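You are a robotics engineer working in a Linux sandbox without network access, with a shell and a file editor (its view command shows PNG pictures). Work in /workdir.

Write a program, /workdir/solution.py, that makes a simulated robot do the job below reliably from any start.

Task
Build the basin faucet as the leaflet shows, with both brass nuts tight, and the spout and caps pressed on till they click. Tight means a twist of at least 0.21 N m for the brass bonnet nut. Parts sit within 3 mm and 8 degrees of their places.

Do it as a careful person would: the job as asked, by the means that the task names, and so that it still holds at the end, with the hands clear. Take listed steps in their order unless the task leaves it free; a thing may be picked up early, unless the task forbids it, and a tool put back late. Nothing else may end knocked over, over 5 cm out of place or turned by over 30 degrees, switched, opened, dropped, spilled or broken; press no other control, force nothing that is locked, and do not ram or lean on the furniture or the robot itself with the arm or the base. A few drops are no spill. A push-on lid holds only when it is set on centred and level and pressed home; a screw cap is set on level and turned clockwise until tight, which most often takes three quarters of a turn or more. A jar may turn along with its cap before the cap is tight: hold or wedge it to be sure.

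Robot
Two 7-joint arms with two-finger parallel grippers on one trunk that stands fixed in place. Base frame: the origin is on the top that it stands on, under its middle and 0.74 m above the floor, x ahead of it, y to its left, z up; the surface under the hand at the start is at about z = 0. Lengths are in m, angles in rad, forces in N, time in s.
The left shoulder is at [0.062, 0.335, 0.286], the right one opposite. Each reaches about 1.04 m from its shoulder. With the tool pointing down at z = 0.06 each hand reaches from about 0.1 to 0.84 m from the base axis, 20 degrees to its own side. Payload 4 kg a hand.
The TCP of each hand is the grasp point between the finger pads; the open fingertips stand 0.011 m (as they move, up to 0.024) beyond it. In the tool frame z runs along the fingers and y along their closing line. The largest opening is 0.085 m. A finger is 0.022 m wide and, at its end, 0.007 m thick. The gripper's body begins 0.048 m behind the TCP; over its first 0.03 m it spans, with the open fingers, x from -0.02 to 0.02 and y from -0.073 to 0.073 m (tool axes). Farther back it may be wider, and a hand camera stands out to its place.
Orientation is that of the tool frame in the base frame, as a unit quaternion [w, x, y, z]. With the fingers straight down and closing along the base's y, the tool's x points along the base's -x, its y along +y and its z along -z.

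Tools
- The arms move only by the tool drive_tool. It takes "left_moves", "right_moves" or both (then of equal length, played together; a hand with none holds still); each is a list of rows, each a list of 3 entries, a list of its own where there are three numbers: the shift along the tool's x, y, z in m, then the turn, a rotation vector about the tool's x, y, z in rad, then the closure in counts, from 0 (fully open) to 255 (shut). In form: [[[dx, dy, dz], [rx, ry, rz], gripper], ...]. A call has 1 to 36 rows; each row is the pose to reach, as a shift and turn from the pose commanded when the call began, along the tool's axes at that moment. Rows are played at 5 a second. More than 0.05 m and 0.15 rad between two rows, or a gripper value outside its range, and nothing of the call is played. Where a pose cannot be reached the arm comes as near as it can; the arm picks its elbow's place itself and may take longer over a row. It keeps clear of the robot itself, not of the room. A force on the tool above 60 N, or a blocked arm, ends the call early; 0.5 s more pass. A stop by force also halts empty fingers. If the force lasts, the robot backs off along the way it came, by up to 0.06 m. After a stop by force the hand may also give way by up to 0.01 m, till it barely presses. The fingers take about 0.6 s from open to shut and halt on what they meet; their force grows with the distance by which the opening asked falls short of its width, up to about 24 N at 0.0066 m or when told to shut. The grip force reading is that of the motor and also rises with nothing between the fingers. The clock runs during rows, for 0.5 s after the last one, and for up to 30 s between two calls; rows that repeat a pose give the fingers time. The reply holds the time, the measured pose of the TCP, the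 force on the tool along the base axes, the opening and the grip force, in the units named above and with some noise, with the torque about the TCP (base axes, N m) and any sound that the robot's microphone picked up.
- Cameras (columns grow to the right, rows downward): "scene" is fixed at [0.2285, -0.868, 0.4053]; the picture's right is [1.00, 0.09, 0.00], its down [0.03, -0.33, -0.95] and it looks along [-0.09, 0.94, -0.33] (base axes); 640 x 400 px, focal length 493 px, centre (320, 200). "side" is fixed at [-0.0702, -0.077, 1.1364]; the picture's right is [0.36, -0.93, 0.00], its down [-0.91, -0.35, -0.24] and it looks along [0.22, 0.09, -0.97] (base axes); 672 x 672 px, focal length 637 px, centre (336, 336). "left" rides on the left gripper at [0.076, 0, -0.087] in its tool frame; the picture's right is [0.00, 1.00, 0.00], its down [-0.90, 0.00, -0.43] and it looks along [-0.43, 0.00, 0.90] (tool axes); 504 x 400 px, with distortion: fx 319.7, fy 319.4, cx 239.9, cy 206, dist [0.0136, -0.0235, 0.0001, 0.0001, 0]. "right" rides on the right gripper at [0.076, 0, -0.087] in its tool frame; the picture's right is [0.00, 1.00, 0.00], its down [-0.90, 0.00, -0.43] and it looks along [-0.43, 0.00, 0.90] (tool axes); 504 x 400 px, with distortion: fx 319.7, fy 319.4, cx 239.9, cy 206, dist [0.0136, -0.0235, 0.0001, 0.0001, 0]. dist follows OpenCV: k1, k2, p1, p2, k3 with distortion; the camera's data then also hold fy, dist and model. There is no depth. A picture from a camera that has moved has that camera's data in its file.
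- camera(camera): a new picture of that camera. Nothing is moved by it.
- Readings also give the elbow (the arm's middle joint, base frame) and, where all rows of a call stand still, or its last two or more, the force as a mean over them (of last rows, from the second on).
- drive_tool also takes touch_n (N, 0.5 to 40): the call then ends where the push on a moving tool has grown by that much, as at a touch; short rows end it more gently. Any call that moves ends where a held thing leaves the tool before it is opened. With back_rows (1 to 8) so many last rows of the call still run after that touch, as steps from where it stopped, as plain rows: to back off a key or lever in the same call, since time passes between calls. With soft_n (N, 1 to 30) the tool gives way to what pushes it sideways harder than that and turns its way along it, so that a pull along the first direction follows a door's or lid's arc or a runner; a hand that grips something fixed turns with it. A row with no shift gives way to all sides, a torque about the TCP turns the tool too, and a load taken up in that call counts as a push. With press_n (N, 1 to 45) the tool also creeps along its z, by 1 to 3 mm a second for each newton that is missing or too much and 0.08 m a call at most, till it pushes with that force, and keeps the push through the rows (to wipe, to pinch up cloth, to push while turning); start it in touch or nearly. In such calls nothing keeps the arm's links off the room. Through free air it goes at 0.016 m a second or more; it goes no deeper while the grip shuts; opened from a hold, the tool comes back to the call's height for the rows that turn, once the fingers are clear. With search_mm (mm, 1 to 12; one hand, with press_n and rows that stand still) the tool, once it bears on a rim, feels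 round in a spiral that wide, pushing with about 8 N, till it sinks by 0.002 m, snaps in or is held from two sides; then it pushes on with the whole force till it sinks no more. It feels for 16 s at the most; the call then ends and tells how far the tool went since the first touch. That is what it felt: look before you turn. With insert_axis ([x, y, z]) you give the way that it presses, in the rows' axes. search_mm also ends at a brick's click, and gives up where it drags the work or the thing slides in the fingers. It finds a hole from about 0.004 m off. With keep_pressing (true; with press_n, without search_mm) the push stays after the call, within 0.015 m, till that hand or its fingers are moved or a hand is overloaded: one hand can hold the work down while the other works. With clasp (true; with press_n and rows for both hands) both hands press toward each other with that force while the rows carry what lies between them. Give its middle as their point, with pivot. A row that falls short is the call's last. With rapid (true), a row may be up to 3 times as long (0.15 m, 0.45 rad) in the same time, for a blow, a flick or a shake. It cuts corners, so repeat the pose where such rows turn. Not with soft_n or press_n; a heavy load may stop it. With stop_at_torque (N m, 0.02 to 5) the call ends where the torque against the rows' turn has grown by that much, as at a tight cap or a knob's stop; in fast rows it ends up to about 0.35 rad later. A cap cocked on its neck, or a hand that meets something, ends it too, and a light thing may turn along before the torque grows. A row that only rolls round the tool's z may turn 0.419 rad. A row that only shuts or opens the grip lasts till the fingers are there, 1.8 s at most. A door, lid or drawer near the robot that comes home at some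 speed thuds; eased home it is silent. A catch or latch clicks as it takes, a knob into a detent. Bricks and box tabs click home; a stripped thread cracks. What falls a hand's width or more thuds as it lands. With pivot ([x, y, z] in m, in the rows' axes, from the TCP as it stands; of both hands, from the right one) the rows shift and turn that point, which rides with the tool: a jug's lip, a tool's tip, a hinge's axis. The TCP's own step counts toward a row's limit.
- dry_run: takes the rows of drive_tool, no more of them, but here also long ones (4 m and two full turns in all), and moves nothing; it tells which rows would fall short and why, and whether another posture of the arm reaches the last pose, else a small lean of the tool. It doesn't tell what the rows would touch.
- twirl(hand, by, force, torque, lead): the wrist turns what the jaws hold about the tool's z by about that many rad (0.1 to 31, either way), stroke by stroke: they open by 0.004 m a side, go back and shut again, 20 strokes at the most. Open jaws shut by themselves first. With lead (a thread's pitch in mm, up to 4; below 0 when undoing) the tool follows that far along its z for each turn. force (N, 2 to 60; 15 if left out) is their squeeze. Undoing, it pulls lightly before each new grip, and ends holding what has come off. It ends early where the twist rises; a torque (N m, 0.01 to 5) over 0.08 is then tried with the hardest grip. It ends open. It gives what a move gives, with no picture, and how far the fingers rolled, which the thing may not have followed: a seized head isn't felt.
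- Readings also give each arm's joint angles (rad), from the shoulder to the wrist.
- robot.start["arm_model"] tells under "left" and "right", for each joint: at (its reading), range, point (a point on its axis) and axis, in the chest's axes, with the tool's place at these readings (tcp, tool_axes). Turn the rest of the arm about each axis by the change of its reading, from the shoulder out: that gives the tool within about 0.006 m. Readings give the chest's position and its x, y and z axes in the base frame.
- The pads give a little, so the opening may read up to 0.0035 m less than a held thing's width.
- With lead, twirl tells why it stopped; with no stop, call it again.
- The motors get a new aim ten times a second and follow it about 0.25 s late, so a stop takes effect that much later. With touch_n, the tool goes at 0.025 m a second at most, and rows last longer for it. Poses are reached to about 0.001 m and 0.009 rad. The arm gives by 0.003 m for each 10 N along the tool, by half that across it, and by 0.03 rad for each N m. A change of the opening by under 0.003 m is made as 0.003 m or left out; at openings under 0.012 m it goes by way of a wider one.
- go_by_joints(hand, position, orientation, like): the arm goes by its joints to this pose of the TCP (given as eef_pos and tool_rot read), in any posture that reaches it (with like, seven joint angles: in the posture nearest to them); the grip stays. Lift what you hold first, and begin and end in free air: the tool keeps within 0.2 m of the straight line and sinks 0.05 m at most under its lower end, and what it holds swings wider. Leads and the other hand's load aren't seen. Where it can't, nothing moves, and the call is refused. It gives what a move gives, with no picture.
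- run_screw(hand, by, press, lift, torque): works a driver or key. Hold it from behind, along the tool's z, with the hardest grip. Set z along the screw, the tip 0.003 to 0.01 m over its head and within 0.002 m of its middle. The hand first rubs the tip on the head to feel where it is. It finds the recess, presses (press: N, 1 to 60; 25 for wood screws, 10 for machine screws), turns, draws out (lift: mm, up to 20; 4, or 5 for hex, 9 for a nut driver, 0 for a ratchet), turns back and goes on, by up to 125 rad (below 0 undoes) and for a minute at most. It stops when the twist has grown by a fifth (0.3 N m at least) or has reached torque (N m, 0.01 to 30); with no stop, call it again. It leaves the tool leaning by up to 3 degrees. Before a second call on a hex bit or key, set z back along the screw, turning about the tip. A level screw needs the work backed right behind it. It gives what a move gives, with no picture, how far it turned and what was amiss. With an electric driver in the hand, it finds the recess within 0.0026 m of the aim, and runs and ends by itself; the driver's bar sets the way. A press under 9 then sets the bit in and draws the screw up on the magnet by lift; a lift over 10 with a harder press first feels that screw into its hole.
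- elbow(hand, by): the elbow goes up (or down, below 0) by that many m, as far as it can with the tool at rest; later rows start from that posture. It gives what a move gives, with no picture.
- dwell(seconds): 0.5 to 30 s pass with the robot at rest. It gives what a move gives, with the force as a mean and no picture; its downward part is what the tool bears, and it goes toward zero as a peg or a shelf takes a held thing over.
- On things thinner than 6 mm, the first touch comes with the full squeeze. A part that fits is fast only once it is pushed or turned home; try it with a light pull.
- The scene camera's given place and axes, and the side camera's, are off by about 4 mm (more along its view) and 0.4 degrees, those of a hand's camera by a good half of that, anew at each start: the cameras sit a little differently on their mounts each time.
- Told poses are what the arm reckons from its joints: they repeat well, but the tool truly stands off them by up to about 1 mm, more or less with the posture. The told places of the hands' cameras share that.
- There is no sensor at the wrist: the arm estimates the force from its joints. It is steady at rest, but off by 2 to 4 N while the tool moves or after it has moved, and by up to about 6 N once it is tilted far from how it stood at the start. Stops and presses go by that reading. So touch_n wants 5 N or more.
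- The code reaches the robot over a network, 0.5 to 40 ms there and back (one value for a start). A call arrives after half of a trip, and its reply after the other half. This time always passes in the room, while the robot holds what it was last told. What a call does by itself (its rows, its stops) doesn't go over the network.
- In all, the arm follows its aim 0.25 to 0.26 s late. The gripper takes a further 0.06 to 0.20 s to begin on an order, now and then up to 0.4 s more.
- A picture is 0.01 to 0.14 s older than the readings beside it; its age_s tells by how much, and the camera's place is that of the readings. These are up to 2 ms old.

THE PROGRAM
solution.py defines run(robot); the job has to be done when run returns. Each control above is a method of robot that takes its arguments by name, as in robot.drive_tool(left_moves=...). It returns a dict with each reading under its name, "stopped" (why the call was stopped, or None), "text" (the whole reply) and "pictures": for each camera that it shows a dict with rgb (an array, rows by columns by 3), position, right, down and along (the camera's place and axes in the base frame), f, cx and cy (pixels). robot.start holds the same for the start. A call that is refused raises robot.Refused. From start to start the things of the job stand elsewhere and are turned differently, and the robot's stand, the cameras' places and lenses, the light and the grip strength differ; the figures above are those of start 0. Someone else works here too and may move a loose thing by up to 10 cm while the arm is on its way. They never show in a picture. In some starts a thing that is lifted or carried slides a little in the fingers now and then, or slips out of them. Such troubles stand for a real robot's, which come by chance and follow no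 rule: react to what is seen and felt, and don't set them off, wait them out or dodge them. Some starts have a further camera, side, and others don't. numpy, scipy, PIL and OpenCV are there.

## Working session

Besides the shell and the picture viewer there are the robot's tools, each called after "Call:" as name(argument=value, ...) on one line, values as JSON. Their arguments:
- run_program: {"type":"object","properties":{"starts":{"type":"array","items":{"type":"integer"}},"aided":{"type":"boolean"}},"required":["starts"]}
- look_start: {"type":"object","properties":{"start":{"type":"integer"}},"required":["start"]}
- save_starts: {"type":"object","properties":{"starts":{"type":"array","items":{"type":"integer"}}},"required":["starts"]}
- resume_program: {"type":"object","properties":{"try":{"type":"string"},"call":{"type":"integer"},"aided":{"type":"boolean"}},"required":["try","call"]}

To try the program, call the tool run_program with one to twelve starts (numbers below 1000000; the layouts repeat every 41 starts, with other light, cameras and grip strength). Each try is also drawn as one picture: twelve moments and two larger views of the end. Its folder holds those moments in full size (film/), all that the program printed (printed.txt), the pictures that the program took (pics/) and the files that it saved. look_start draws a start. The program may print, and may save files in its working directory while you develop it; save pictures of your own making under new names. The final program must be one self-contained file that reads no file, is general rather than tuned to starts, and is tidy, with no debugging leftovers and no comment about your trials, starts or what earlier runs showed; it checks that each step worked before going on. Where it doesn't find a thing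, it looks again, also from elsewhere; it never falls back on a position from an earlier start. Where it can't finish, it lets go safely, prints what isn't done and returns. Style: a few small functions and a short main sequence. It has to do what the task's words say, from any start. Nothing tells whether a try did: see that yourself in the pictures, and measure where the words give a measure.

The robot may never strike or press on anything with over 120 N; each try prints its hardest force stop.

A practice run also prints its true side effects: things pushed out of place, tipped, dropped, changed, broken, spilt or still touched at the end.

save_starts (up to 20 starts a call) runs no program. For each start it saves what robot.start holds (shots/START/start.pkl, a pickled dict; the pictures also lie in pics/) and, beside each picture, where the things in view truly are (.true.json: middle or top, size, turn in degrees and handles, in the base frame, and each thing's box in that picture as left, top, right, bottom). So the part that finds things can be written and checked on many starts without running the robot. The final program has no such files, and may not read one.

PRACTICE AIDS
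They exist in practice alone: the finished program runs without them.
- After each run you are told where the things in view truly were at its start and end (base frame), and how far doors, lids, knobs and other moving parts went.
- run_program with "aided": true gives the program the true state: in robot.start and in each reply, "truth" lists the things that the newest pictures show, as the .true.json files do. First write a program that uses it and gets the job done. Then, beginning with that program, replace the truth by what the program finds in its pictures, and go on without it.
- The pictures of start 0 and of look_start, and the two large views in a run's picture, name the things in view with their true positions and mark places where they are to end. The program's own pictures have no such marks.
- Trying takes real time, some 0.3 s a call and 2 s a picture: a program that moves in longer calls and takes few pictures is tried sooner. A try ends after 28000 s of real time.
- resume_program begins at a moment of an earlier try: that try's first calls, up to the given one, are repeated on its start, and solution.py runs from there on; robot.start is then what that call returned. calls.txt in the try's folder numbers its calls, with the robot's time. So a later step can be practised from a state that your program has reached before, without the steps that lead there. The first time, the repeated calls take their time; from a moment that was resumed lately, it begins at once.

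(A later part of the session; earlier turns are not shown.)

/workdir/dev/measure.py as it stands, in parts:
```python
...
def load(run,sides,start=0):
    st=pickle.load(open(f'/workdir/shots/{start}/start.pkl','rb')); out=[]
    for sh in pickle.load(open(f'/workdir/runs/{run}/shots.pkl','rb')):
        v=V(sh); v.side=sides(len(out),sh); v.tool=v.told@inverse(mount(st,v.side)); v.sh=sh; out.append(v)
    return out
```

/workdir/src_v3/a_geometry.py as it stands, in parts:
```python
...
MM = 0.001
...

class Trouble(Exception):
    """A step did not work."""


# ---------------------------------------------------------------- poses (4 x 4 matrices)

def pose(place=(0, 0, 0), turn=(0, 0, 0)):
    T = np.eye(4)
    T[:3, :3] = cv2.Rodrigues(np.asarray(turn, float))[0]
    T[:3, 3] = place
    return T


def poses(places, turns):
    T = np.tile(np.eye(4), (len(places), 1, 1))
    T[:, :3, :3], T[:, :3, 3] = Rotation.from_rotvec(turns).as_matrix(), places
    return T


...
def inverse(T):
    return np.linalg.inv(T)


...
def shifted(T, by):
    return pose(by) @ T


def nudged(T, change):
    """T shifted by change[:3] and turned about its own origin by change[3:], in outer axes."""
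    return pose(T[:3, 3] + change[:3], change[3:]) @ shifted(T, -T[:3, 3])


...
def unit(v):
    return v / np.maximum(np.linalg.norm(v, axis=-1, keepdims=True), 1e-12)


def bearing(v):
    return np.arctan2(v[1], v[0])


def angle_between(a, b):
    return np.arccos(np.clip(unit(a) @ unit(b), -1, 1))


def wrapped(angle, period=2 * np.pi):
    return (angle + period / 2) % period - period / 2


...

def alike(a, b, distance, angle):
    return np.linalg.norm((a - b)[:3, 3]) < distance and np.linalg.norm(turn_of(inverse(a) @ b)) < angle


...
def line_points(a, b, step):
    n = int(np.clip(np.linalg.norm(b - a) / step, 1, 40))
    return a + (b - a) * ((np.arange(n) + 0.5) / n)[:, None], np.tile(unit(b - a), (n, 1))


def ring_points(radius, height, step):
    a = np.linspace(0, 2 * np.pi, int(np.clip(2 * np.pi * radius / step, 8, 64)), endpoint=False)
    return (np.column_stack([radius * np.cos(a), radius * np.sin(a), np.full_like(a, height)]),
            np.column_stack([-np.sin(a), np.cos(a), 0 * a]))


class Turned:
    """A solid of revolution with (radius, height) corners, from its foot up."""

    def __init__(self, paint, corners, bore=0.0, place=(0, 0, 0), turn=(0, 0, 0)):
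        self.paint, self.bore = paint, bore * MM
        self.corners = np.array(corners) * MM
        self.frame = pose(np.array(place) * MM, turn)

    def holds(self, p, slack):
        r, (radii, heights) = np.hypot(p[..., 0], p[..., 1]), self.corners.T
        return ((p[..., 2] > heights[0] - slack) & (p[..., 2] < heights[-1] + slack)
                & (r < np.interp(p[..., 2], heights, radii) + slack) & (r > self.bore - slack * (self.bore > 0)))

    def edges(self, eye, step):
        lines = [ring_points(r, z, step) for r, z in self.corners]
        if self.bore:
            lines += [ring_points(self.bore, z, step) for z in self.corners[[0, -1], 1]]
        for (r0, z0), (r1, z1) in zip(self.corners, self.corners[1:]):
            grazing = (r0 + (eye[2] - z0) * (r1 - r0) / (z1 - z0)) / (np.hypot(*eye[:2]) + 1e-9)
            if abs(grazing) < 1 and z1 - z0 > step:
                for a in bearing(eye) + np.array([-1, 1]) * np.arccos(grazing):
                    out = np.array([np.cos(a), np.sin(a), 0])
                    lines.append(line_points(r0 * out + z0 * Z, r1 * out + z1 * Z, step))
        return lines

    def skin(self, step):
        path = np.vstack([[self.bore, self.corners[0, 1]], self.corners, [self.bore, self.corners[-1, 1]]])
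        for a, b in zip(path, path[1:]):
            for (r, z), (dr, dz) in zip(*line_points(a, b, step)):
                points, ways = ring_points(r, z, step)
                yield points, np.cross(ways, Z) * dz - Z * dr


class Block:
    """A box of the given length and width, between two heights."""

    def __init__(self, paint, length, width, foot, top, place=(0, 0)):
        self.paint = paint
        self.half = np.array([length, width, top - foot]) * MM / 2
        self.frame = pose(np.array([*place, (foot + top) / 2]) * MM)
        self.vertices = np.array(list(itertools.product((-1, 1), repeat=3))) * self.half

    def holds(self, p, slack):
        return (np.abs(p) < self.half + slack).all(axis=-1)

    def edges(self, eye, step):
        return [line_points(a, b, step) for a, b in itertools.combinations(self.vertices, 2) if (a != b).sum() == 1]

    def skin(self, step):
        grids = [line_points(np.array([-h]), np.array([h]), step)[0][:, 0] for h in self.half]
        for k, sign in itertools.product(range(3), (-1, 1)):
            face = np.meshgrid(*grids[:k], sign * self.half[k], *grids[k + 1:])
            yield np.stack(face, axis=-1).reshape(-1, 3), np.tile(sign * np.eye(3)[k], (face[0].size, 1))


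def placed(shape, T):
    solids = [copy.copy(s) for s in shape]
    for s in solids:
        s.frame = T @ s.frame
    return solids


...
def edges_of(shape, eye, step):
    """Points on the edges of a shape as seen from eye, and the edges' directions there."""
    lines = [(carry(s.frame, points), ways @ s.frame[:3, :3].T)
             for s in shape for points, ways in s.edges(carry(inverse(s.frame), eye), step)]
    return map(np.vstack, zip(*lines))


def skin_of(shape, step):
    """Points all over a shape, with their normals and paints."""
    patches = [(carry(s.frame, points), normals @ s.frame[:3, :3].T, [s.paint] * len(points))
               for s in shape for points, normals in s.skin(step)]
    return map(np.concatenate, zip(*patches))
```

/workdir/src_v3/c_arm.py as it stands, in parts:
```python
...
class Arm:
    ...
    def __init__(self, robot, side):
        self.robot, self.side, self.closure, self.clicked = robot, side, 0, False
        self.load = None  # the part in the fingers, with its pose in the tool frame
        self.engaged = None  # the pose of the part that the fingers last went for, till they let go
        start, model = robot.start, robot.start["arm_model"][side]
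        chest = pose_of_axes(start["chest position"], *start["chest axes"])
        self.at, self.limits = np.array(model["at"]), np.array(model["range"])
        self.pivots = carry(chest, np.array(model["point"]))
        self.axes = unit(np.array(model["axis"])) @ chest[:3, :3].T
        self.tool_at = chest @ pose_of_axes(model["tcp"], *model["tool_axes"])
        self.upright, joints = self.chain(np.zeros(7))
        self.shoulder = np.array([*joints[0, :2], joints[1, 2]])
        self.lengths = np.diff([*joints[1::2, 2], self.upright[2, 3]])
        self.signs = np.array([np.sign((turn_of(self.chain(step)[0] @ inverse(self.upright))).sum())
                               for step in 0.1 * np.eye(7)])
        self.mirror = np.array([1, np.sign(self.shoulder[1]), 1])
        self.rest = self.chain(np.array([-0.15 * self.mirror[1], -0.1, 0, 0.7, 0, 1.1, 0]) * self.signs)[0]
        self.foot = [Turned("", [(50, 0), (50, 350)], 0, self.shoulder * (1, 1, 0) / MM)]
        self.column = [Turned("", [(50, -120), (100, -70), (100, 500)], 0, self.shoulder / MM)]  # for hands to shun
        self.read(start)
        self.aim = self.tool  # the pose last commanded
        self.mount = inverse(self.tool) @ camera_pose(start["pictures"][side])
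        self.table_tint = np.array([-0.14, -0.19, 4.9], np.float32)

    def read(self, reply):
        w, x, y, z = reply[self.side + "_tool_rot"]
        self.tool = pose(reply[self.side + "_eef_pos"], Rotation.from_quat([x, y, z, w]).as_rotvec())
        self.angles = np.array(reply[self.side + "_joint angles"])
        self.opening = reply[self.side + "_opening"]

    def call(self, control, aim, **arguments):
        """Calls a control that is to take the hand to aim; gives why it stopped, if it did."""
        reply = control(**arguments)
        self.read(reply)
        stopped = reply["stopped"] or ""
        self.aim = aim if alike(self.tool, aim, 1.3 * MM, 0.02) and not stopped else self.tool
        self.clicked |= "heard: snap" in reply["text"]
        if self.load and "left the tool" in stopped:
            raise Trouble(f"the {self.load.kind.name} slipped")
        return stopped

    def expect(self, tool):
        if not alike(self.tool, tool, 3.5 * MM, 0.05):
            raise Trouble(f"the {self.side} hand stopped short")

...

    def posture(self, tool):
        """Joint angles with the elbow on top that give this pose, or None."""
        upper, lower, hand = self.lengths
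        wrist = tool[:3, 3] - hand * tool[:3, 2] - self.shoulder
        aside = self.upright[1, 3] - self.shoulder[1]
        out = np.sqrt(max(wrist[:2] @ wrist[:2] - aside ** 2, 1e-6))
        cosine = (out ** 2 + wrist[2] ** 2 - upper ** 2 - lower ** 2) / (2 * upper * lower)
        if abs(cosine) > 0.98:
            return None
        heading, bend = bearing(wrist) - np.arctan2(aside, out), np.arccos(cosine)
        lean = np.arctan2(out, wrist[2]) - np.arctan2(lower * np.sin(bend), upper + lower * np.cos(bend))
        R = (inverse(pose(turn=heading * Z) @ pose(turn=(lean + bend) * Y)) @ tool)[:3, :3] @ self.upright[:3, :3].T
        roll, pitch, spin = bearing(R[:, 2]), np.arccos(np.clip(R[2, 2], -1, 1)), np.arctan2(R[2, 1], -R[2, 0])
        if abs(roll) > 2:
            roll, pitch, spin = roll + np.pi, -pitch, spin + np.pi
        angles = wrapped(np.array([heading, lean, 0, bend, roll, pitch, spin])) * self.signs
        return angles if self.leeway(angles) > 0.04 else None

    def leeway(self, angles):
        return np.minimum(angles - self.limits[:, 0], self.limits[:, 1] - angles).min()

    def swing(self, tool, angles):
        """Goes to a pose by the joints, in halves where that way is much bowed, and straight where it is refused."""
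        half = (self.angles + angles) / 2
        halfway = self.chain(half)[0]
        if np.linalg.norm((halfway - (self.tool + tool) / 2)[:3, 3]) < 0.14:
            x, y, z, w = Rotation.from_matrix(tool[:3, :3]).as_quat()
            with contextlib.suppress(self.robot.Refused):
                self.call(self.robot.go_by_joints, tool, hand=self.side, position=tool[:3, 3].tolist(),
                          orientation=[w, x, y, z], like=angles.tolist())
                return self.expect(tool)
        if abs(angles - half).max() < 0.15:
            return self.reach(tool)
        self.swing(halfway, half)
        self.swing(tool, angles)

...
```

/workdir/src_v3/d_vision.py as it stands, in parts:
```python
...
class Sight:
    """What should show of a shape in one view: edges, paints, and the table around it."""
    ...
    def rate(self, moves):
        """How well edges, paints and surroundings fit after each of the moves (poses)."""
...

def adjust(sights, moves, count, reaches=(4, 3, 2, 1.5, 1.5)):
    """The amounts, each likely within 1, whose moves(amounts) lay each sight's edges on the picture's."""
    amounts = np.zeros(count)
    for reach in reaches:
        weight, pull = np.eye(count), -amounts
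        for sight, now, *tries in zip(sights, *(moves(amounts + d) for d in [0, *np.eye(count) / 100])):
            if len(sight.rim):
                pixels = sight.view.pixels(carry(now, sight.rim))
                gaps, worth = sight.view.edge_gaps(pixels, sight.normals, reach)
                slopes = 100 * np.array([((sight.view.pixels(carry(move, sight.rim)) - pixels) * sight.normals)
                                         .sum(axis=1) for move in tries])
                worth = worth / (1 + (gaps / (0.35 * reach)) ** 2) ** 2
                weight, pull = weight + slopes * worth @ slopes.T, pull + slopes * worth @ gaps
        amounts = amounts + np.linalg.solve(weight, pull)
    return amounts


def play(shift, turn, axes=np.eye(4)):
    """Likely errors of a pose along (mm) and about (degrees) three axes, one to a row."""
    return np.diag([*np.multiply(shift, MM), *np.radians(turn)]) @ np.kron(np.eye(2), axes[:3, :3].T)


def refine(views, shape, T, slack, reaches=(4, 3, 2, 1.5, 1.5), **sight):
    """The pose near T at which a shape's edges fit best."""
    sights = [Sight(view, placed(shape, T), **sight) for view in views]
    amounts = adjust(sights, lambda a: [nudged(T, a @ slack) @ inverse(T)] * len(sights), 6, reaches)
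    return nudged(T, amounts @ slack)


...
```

View /workdir/out/a.png

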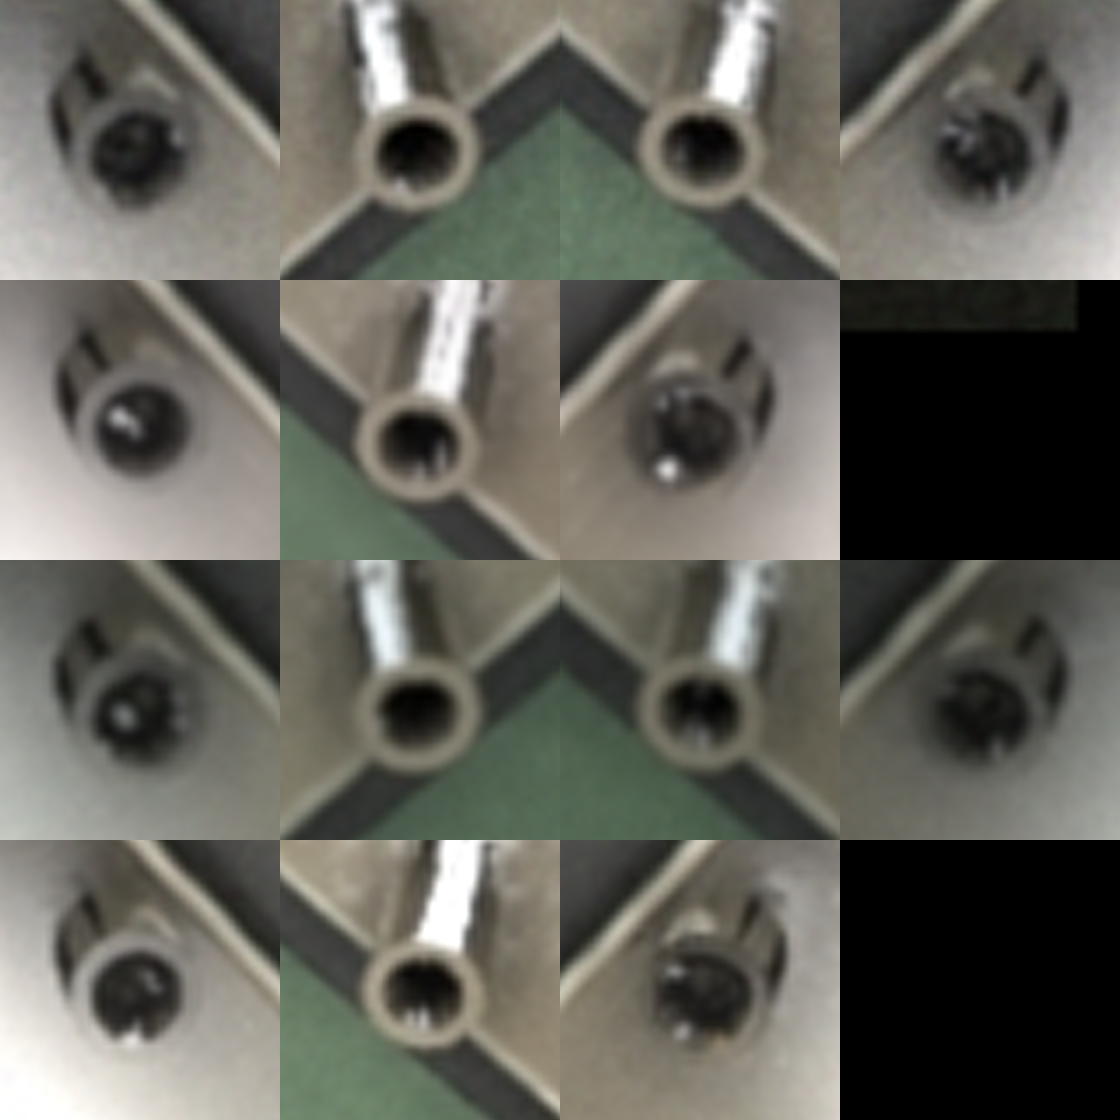

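```bash
cd /workdir && cp -r src src_v4
python - <<'E'
import re
p='src/a_geometry.py'; s=open(p).read()
s=s.replace('''class Trouble(Exception):
    """A step did not work."""
''','''class Trouble(Exception):
    """A step did not work."""


class Slipped(Trouble):
    """A part has left the fingers."""
''')
s=s.replace('''def nudged(T, change):
    """T shifted by change[:3] and turned about its own origin by change[3:], in outer axes."""
    return pose(T[:3, 3] + change[:3], change[3:]) @ shifted(T, -T[:3, 3])
''','''def nudged(T, change, about=None):
    """T shifted by change[:3] and turned by change[3:] about a point or its own origin, in outer axes."""
    about = T[:3, 3] if about is None else about
    return pose(about + change[:3], change[3:]) @ shifted(T, -about)
''')
s=s.replace('''def wrapped(angle''','''def tilt_of(T):
    """Degrees between the z axis of a pose and the upright."""
    return np.degrees(angle_between(T[:3, 2], Z))


def wrapped(angle''')
s=s.replace('''def alike(a''','''def alike(a''')
a=s.index('class Turned:'); b=s.index('class Block:')
s=s[:a]+'''class Turned:
    """A solid of revolution with (radius, height) corners from its foot up, and a bore with a radius or corners."""

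    def __init__(self, paint, corners, bore=0.0, place=(0, 0, 0), turn=(0, 0, 0)):
        self.paint, self.corners = paint, np.array(corners) * MM
        self.bore = np.array(bore if np.ndim(bore) else [(bore, corners[0][1]), (bore, corners[-1][1])]) * MM
        self.frame = pose(np.array(place) * MM, turn)

    def holds(self, p, slack):
        r, z, (radii, heights) = np.hypot(p[..., 0], p[..., 1]), p[..., 2], self.corners.T
        bore = np.interp(z, *self.bore.T[::-1])
        return ((z > heights[0] - slack) & (z < heights[-1] + slack)
                & (r < np.interp(z, heights, radii) + slack) & (r >= bore - slack * (bore > 0)))

    def edges(self, eye, step):
        lines = [ring_points(r, z, step) for r, z in (*self.corners, *self.bore) if r]
        for (r0, z0), (r1, z1) in zip(self.corners, self.corners[1:]):
            grazing = (r0 + (eye[2] - z0) * (r1 - r0) / (z1 - z0)) / (np.hypot(*eye[:2]) + 1e-9)
            if abs(grazing) < 1 and z1 - z0 > step:
                for a in bearing(eye) + np.array([-1, 1]) * np.arccos(grazing):
                    out = np.array([np.cos(a), np.sin(a), 0])
                    lines.append(line_points(r0 * out + z0 * Z, r1 * out + z1 * Z, step))
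        return lines

    def skin(self, step):
        path = np.vstack([self.bore[0], self.corners, self.bore[-1]])
        for a, b in zip(path, path[1:]):
            for (r, z), (dr, dz) in zip(*line_points(a, b, step)):
                points, ways = ring_points(r, z, step)
                yield points, np.cross(ways, Z) * dz - Z * dr


'''+s[b:]
s=s.replace('''def skin_of(shape, step):''','''def hull_of(shape):
    """Points on the edges of a shape, which span it."""
    return next(edges_of(shape, 9 * Z, 2 * MM))


def middle_of(shape):
    points = hull_of(shape)
    return (points.min(axis=0) + points.max(axis=0)) / 2


def skin_of(shape, step):''')
open(p,'w').write(s)
E
cat > src/b_things.py <<'E'


# ---------------------------------------------------------------- the things (in mm)

HOT, COLD, POST, TUBE = (0, -80), (0, 80), (0, 0), (-40, 0)  # on the body, whose x points to the front
DOTS = [Turned(paint, [(6.95, 30.5), (6.95, 30.6)], 0, (-37, y, 0)) for paint, y in (("red", -80), ("blue", 80))]
VALVES = [Turned("brass", [(12.7, 30), (12.7, 56.5)], 10.5, (*spot, 0)) for spot in (HOT, COLD)]
BODY = [Block("black", 106.5, 259.2, 0, 17.55, (-8.5, 0)), Block("chrome", 80.4, 222.1, 17.55, 29.15, (-9.45, 0)),
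        *(Block("chrome", 22.55, 21.7, 0, 2.9, (-7.8, y)) for y in (-140.5, 140.5)),
        Turned("brass", [(8.3, 30), (8.3, 67.9)]), Turned("chrome", [(6, 30), (6, 52)], 4.4, (*TUBE, 0)),
        *VALVES, *DOTS]
SIDEWAYS = [(0, np.pi / 2, 0), (0, -np.pi / 2, 0), (np.pi / 2, 0, 0), (-np.pi / 2, 0, 0)]
ROUND, SQUARE, DIAGONAL = range(0, 360, 15), range(0, 360, 90), range(45, 360, 90)


@dataclass(frozen=True)
class Hold:
    """How the pads pinch a part about a point of its axis."""
    width: float
    height: float  # of that point over the part's foot
    depth: float  # of the fingertips past that point
    spins: range = ROUND  # degrees about the axis
    squeeze: float = 4.5  # by which the fingers are told to shut past the width

    @property
    def wide_open(self):
        return (self.width + 14) * MM


@dataclass(eq=False)
class Kind:
    """A kind of thing: how it looks and rests, how it is held, and how it goes onto the body."""
    name: str
    shape: list
    tilts: tuple = (0,)  # degrees at which it can rest, first as it is laid out
    yaws: range = range(1)  # degrees at which it looks different when it stands
    holds: tuple = ()  # the first is for fitting it
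    entry: float = 0  # height of its foot where it begins to go in,
    release: float = 0  # where it is let go,
    home: float = 0  # and where it ends
    slant: int = 24  # most degrees between its axis and the fingers as it goes in


def cartridge(paint):
    shape = [Turned(paint, [(9.6, 0), (9.6, 18)]), Turned("brass", [(12.3, 18), (12.3, 21.5)]),
             Turned(paint, [(7.8, 21.5), (7.8, 32)]), Block("brass", 7.9, 7.9, 32, 54),
             Turned("brass", [(2.9, 54), (2.9, 62)])]
    return Kind(paint + " cartridge", shape, (0, 103), holds=(Hold(7.9, 44, 8, SQUARE, 8), Hold(19.2, 3, 6)),
                entry=56, release=38, home=38, slant=8)


def cap(paint):
    shape = [Turned("chrome", [(10.45, 0), (10.45, 9.8)]), Turned(paint, [(10.45, 9.8), (8.6, 13)])]
    return Kind(paint + " cap", shape, (0, 90, 180), holds=(Hold(20.9, 9, 7),), entry=100, release=92, home=92)


CARTRIDGES, CAPS = [cartridge("red"), cartridge("blue")], [cap("red"), cap("blue")]
SEAT = Kind("seat", [Turned("black", [(9.5, 0), (9.5, 8)], 3.7)], (0, 90),
            holds=(Hold(19, 8, 3.8),), entry=56.5, release=53, home=30, slant=0)
NUT = Kind("nut", [Turned("brass", [(16.45, 0), (16.45, 16.4), (15, 18)], 8.4)], (0, 90, 180),
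           holds=(Hold(32.9, 13, 10),), entry=100, release=50, home=50)
COVER = Kind("cover", [Turned("chrome", [(22.8, 0), (22.8, 9.1), (20.9, 12.3), (20.9, 33.3), (13.85, 42)], 8.75)],
             (0, 94.5, 180), holds=(Hold(41.8, 29, 14), Hold(45.6, 5, 10)), entry=100, release=30, home=30)
BUSHING = Kind("bushing", [Turned("white", [(13, 0), (13, 10)], 9)], (0, 90),
               holds=(Hold(26, 7, 5),), entry=69, release=30, home=30)
COLLAR = Kind("collar", [Turned("chrome", [(22, 0), (22, 9), (16.1, 14)], 9.1)], (0, 180),
              holds=(Hold(44, 7, 5),), entry=69, release=30, home=30)
SPOUT = Kind("spout", [Turned("chrome", [(15, 0), (14.9, 80), (12.4, 84)]),
                       Turned("chrome", [(9, 13), (9, 101)], 0, (0, 0, 64.8), (0, 1.471, 0)),
                       Turned("chrome", [(11.35, 49.9), (11.35, 60.8), (9, 60.9), (9, 73)], 0, (104.2, 0, 0))],
             (90, -90), holds=(Hold(30, 64, 10, range(1), 8), Hold(30, 34, 10, ROUND, 8)),
             entry=69, release=48, home=44, slant=16)
HANDLE = Kind("handle", [Turned("chrome", [(9.9, 0), (9.9, 20)], 5),
                         *(Turned(paint, corners, 0, (0, 0, 12), turn) for turn in SIDEWAYS for paint, corners in (
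                             ("chrome", [(3.1, 9.9), (3.1, 20)]),
                             ("white", [(3.6, 20), (5.2, 22), (5.2, 27.5), (3.6, 29.5)])))],
              (0, 180), ROUND[:6], (Hold(30.5, 12, 9, DIAGONAL), Hold(59, 14, 8, SQUARE)),
              entry=100, release=72, home=72, slant=16)
KNOB = [Turned("chrome", [(4, 96.4), (7.05, 99.6), (7.05, 110.7), (4.85, 113)])]
ROD = Kind("rod", [Turned("chrome", [(2.45, 0), (2.45, 96.4)]), *KNOB], (87.5,),
           holds=(Hold(14.1, 105, 8, ROUND, 8), Hold(4.9, 70, 4, ROUND, 8)), entry=52.5, release=30, home=30, slant=48)
RACK = Kind("rack", [Block("brass", 181, 44, 0, 16, (60, 0)), Turned("brass", [(7.5, 16), (7.5, 29.5)]),
                     *(Turned("black", [(10.5, 16), (10.5, 16.3)], 0, (x, 0, 0)) for x in (60, 120))],
            yaws=range(0, 360, 10))
STAND = Kind("stand", [Block("brass", 140, 51, 0, 8.7), Block("brass", 16, 16, 8.7, 71, (-21, 0)),
                       Turned("brass", [(7.2, 8.7), (7.2, 30.6)], 0, (48, 0, 0))], yaws=ROUND)
IN_RACK = pose(5 * MM * Z)  # where the rod stands
CLICKING = (SPOUT, *CAPS)
STEPS = [*((kind, valve) for kinds in ([SEAT] * 2, CARTRIDGES, [NUT] * 2, [COVER] * 2)
           for kind, valve in zip(kinds, (HOT, COLD))),
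         (BUSHING, POST), (COLLAR, POST), (SPOUT, POST), (HANDLE, HOT), (HANDLE, COLD),
         *zip(CAPS, (HOT, COLD)), (ROD, TUBE)]


@dataclass(eq=False)
class Part:
    kind: Kind
    pose: np.ndarray
    mark: float = 0  # how well it fits the pictures
    fast: bool = True  # False while it still has to be screwed or pressed home

    @property
    def solids(self):
        return placed(self.kind.shape, self.pose)


def grounded(kind, T):
    """T raised or lowered till the thing touches the table."""
    return shifted(T, -hull_of(placed(kind.shape, T))[:, 2].min() * Z)


def settled(kind, T):
    """The pose in which a thing comes to rest that is let go at T."""
    tipping = min(np.abs(kind.tilts) - tilt_of(T), key=abs)
    turn = np.radians(tipping) * unit(np.cross(Z, T[:3, 2]))
    return grounded(kind, nudged(T, np.array([0, 0, 0, *turn]), middle_of(placed(kind.shape, T))))


POLE = [Turned("", [(50, 0), (50, 150)]), Turned("", [(25, 150), (25, 1200)], 0, (-20, -10, 0))]
FULL_OPENING = 0.0852
HAND = [Block("", 42, 90, -80, -48), Turned("", [(46, -290), (46, -80)]), Block("", 40, 40, -107, -67, (76, 0)),
        Block("", 50, 100, -165, -115, (55, 0)), Block("", 25, 40, -105, -70, (-58, 0))]


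def fingertip(opening):
    """How far the fingertips stand beyond the TCP."""
    return np.interp(opening / MM, [11.2, 25.2, 45.2, 65.2, 85.2], [24.45, 24.05, 21.95, 17.8, 11]) * MM


def fingers(opening):
    w, tip = opening / MM / 2, fingertip(opening) / MM
    return [Block("", length, outer - inner, foot, top, (0, side * (inner + outer) / 2))
            for side in (-1, 1) for length, inner, outer, foot, top in (
                (22, w, w + 7, tip - 37.5, tip), (15, w + 7, w + 10, tip - 45, tip - 8),
                (15, w + 10, w + 14, tip - 45, tip - 24), (27, w + 2, w + 28, tip - 70, tip - 43),
                (27, w + 10, 58 + w / 2.8, -66, tip - 58))]


def pad_marks(opening):
    """The light face and the far edge of each pad, which a hand's camera always sees."""
    w, tip = opening / MM / 2, fingertip(opening) / MM
    return [mark for side in (-1, 1) for mark in (
        Block("chrome", 0.01, 5.06, tip - 37.9, tip - 4.1, (10.95, side * (w + 4.02))),
        Block("black", 0.01, 0.01, tip - 34, tip - 6, (-11, side * w)))]
E
python - <<'E'
p='/workdir/src/c_arm.py'; s=open(p).read()
def rep(a,b):
    global s
    assert a in s,a
    s=s.replace(a,b)
rep('''        self.load = None  # the part in the fingers, with its pose in the tool frame
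        self.engaged = None  # the pose of the part that the fingers last went for, till they let go
''','''        self.load = None  # the part in the fingers, with its pose in the tool frame
        self.hold = None  # how the fingers go for a part, till they let go
''')
rep('''        if self.load and "left the tool" in stopped:
            raise Trouble(f"the {self.load.kind.name} slipped")
        return stopped

    def expect(self, tool):
        if not alike(self.tool, tool, 3.5 * MM, 0.05):
''','''        if self.load and self.opening / MM < max(self.hold.width - self.hold.squeeze, 1.5) + 1:
            self.lose_load()
        return stopped and "left the tool" not in stopped

    def lose_load(self):
        load, self.load = self.load, None
        raise Slipped(f"the fingers don't hold the {load.kind.name}")

    def expect(self, tool, distance=3.5 * MM):
        if not alike(self.tool, tool, distance, 0.05):
''')
rep('''        """Calls a control that is to take the hand to aim; gives why it stopped, if it did."""
        reply = control(**arguments)
        self.read(reply)
        stopped = reply["stopped"] or ""
''','''        """Calls a control that is to take the hand to aim; tells whether something stopped it."""
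        reply = control(**arguments)
        self.read(reply)
        self.stopped = stopped = reply["stopped"] or ""
''')
rep("self.closure, self.clicked = robot, side, 0, False","self.closure, self.clicked, self.stopped = robot, side, 0, False, \"\"")
rep('''    def posture(self, tool):
        """Joint angles with the elbow on top that give this pose, or None."""
''','''    def posture(self, tool):
        """Joint angles within their ranges that give this pose, or None."""
        angles = self.solve(tool)
        return angles if angles is not None and self.leeway(angles) > 0.04 else None

    def posture_near(self, tool):
        """The joint angles after a short straight move to this pose, or None."""
        before, after = self.solve(self.aim), self.solve(tool)
        if before is not None and after is not None:
            angles = self.angles + wrapped(after - before)
            return angles if self.leeway(angles) > 0 else None

    def solve(self, tool):
        """Joint angles with the elbow on top that give this pose, or None."""
''')
rep('''        angles = wrapped(np.array([heading, lean, 0, bend, roll, pitch, spin])) * self.signs
        return angles if self.leeway(angles) > 0.04 else None
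''','''        return wrapped(np.array([heading, lean, 0, bend, roll, pitch, spin])) * self.signs
''')
rep("return self.expect(tool)\n        if abs","return self.expect(tool, 12 * MM)\n        if abs")
open(p,'w').write(s)

p='/workdir/src/d_vision.py'; s=open(p).read()
rep('''def refine(views, shape, T, slack, reaches=(4, 3, 2, 1.5, 1.5), **sight):
    """The pose near T at which a shape's edges fit best."""
    sights = [Sight(view, placed(shape, T), **sight) for view in views]
    amounts = adjust(sights, lambda a: [nudged(T, a @ slack) @ inverse(T)] * len(sights), 6, reaches)
    return nudged(T, amounts @ slack)
''','''def refine(views, shape, T, slack, reaches=(2, 1.5, 1.5), about=None, **sight):
    """The pose near T at which a shape's edges fit best."""
    sights = [Sight(view, placed(shape, T), **sight) for view in views]
    amounts = adjust(sights, lambda a: [nudged(T, a @ slack, about) @ inverse(T)] * len(sights), 6, reaches)
    return nudged(T, amounts @ slack, about)


def match(views, shape, T, slack, rounds, about=None, **sight):
    """The pose near T at which a shape fits best, found by ever closer tries, and its marks."""
    dice, about = np.random.default_rng(0), T[:3, 3] if about is None else about
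    for scale in [*0.6 ** np.arange(rounds), 0]:
        changes = dice.normal(size=(160 if scale else 1, 6)) * scale @ slack
        sights = [Sight(view, placed(shape, T), **sight) for view in views]
        moves = pose(about) @ poses(changes[:, :3], changes[:, 3:]) @ pose(-about)
        marks = sum((sight.rate(moves) * sight.share for sight in sights), 0 * changes[:, :3])
        best = changes[np.argsort(-marks.sum(axis=1))[:4]].mean(axis=0)
        T, about = nudged(T, best, about), about + best[:3]
    return T, marks[0] / max(sum(sight.share for sight in sights), 0.6)


def rating(views, shape, T, **sight):
    return match(views, shape, T, np.eye(6), 0, **sight)[1]
''')
rep("def adjust(sights, moves, count, reaches=(4, 3, 2, 1.5, 1.5)):","def adjust(sights, moves, count, reaches):")
rep('''def play(shift, turn, axes=np.eye(4)):''','''def play(shift, turn=(0, 0, 0), axes=np.eye(4)):''')
open(p,'w').write(s)
E
```

```text
(no output)
```

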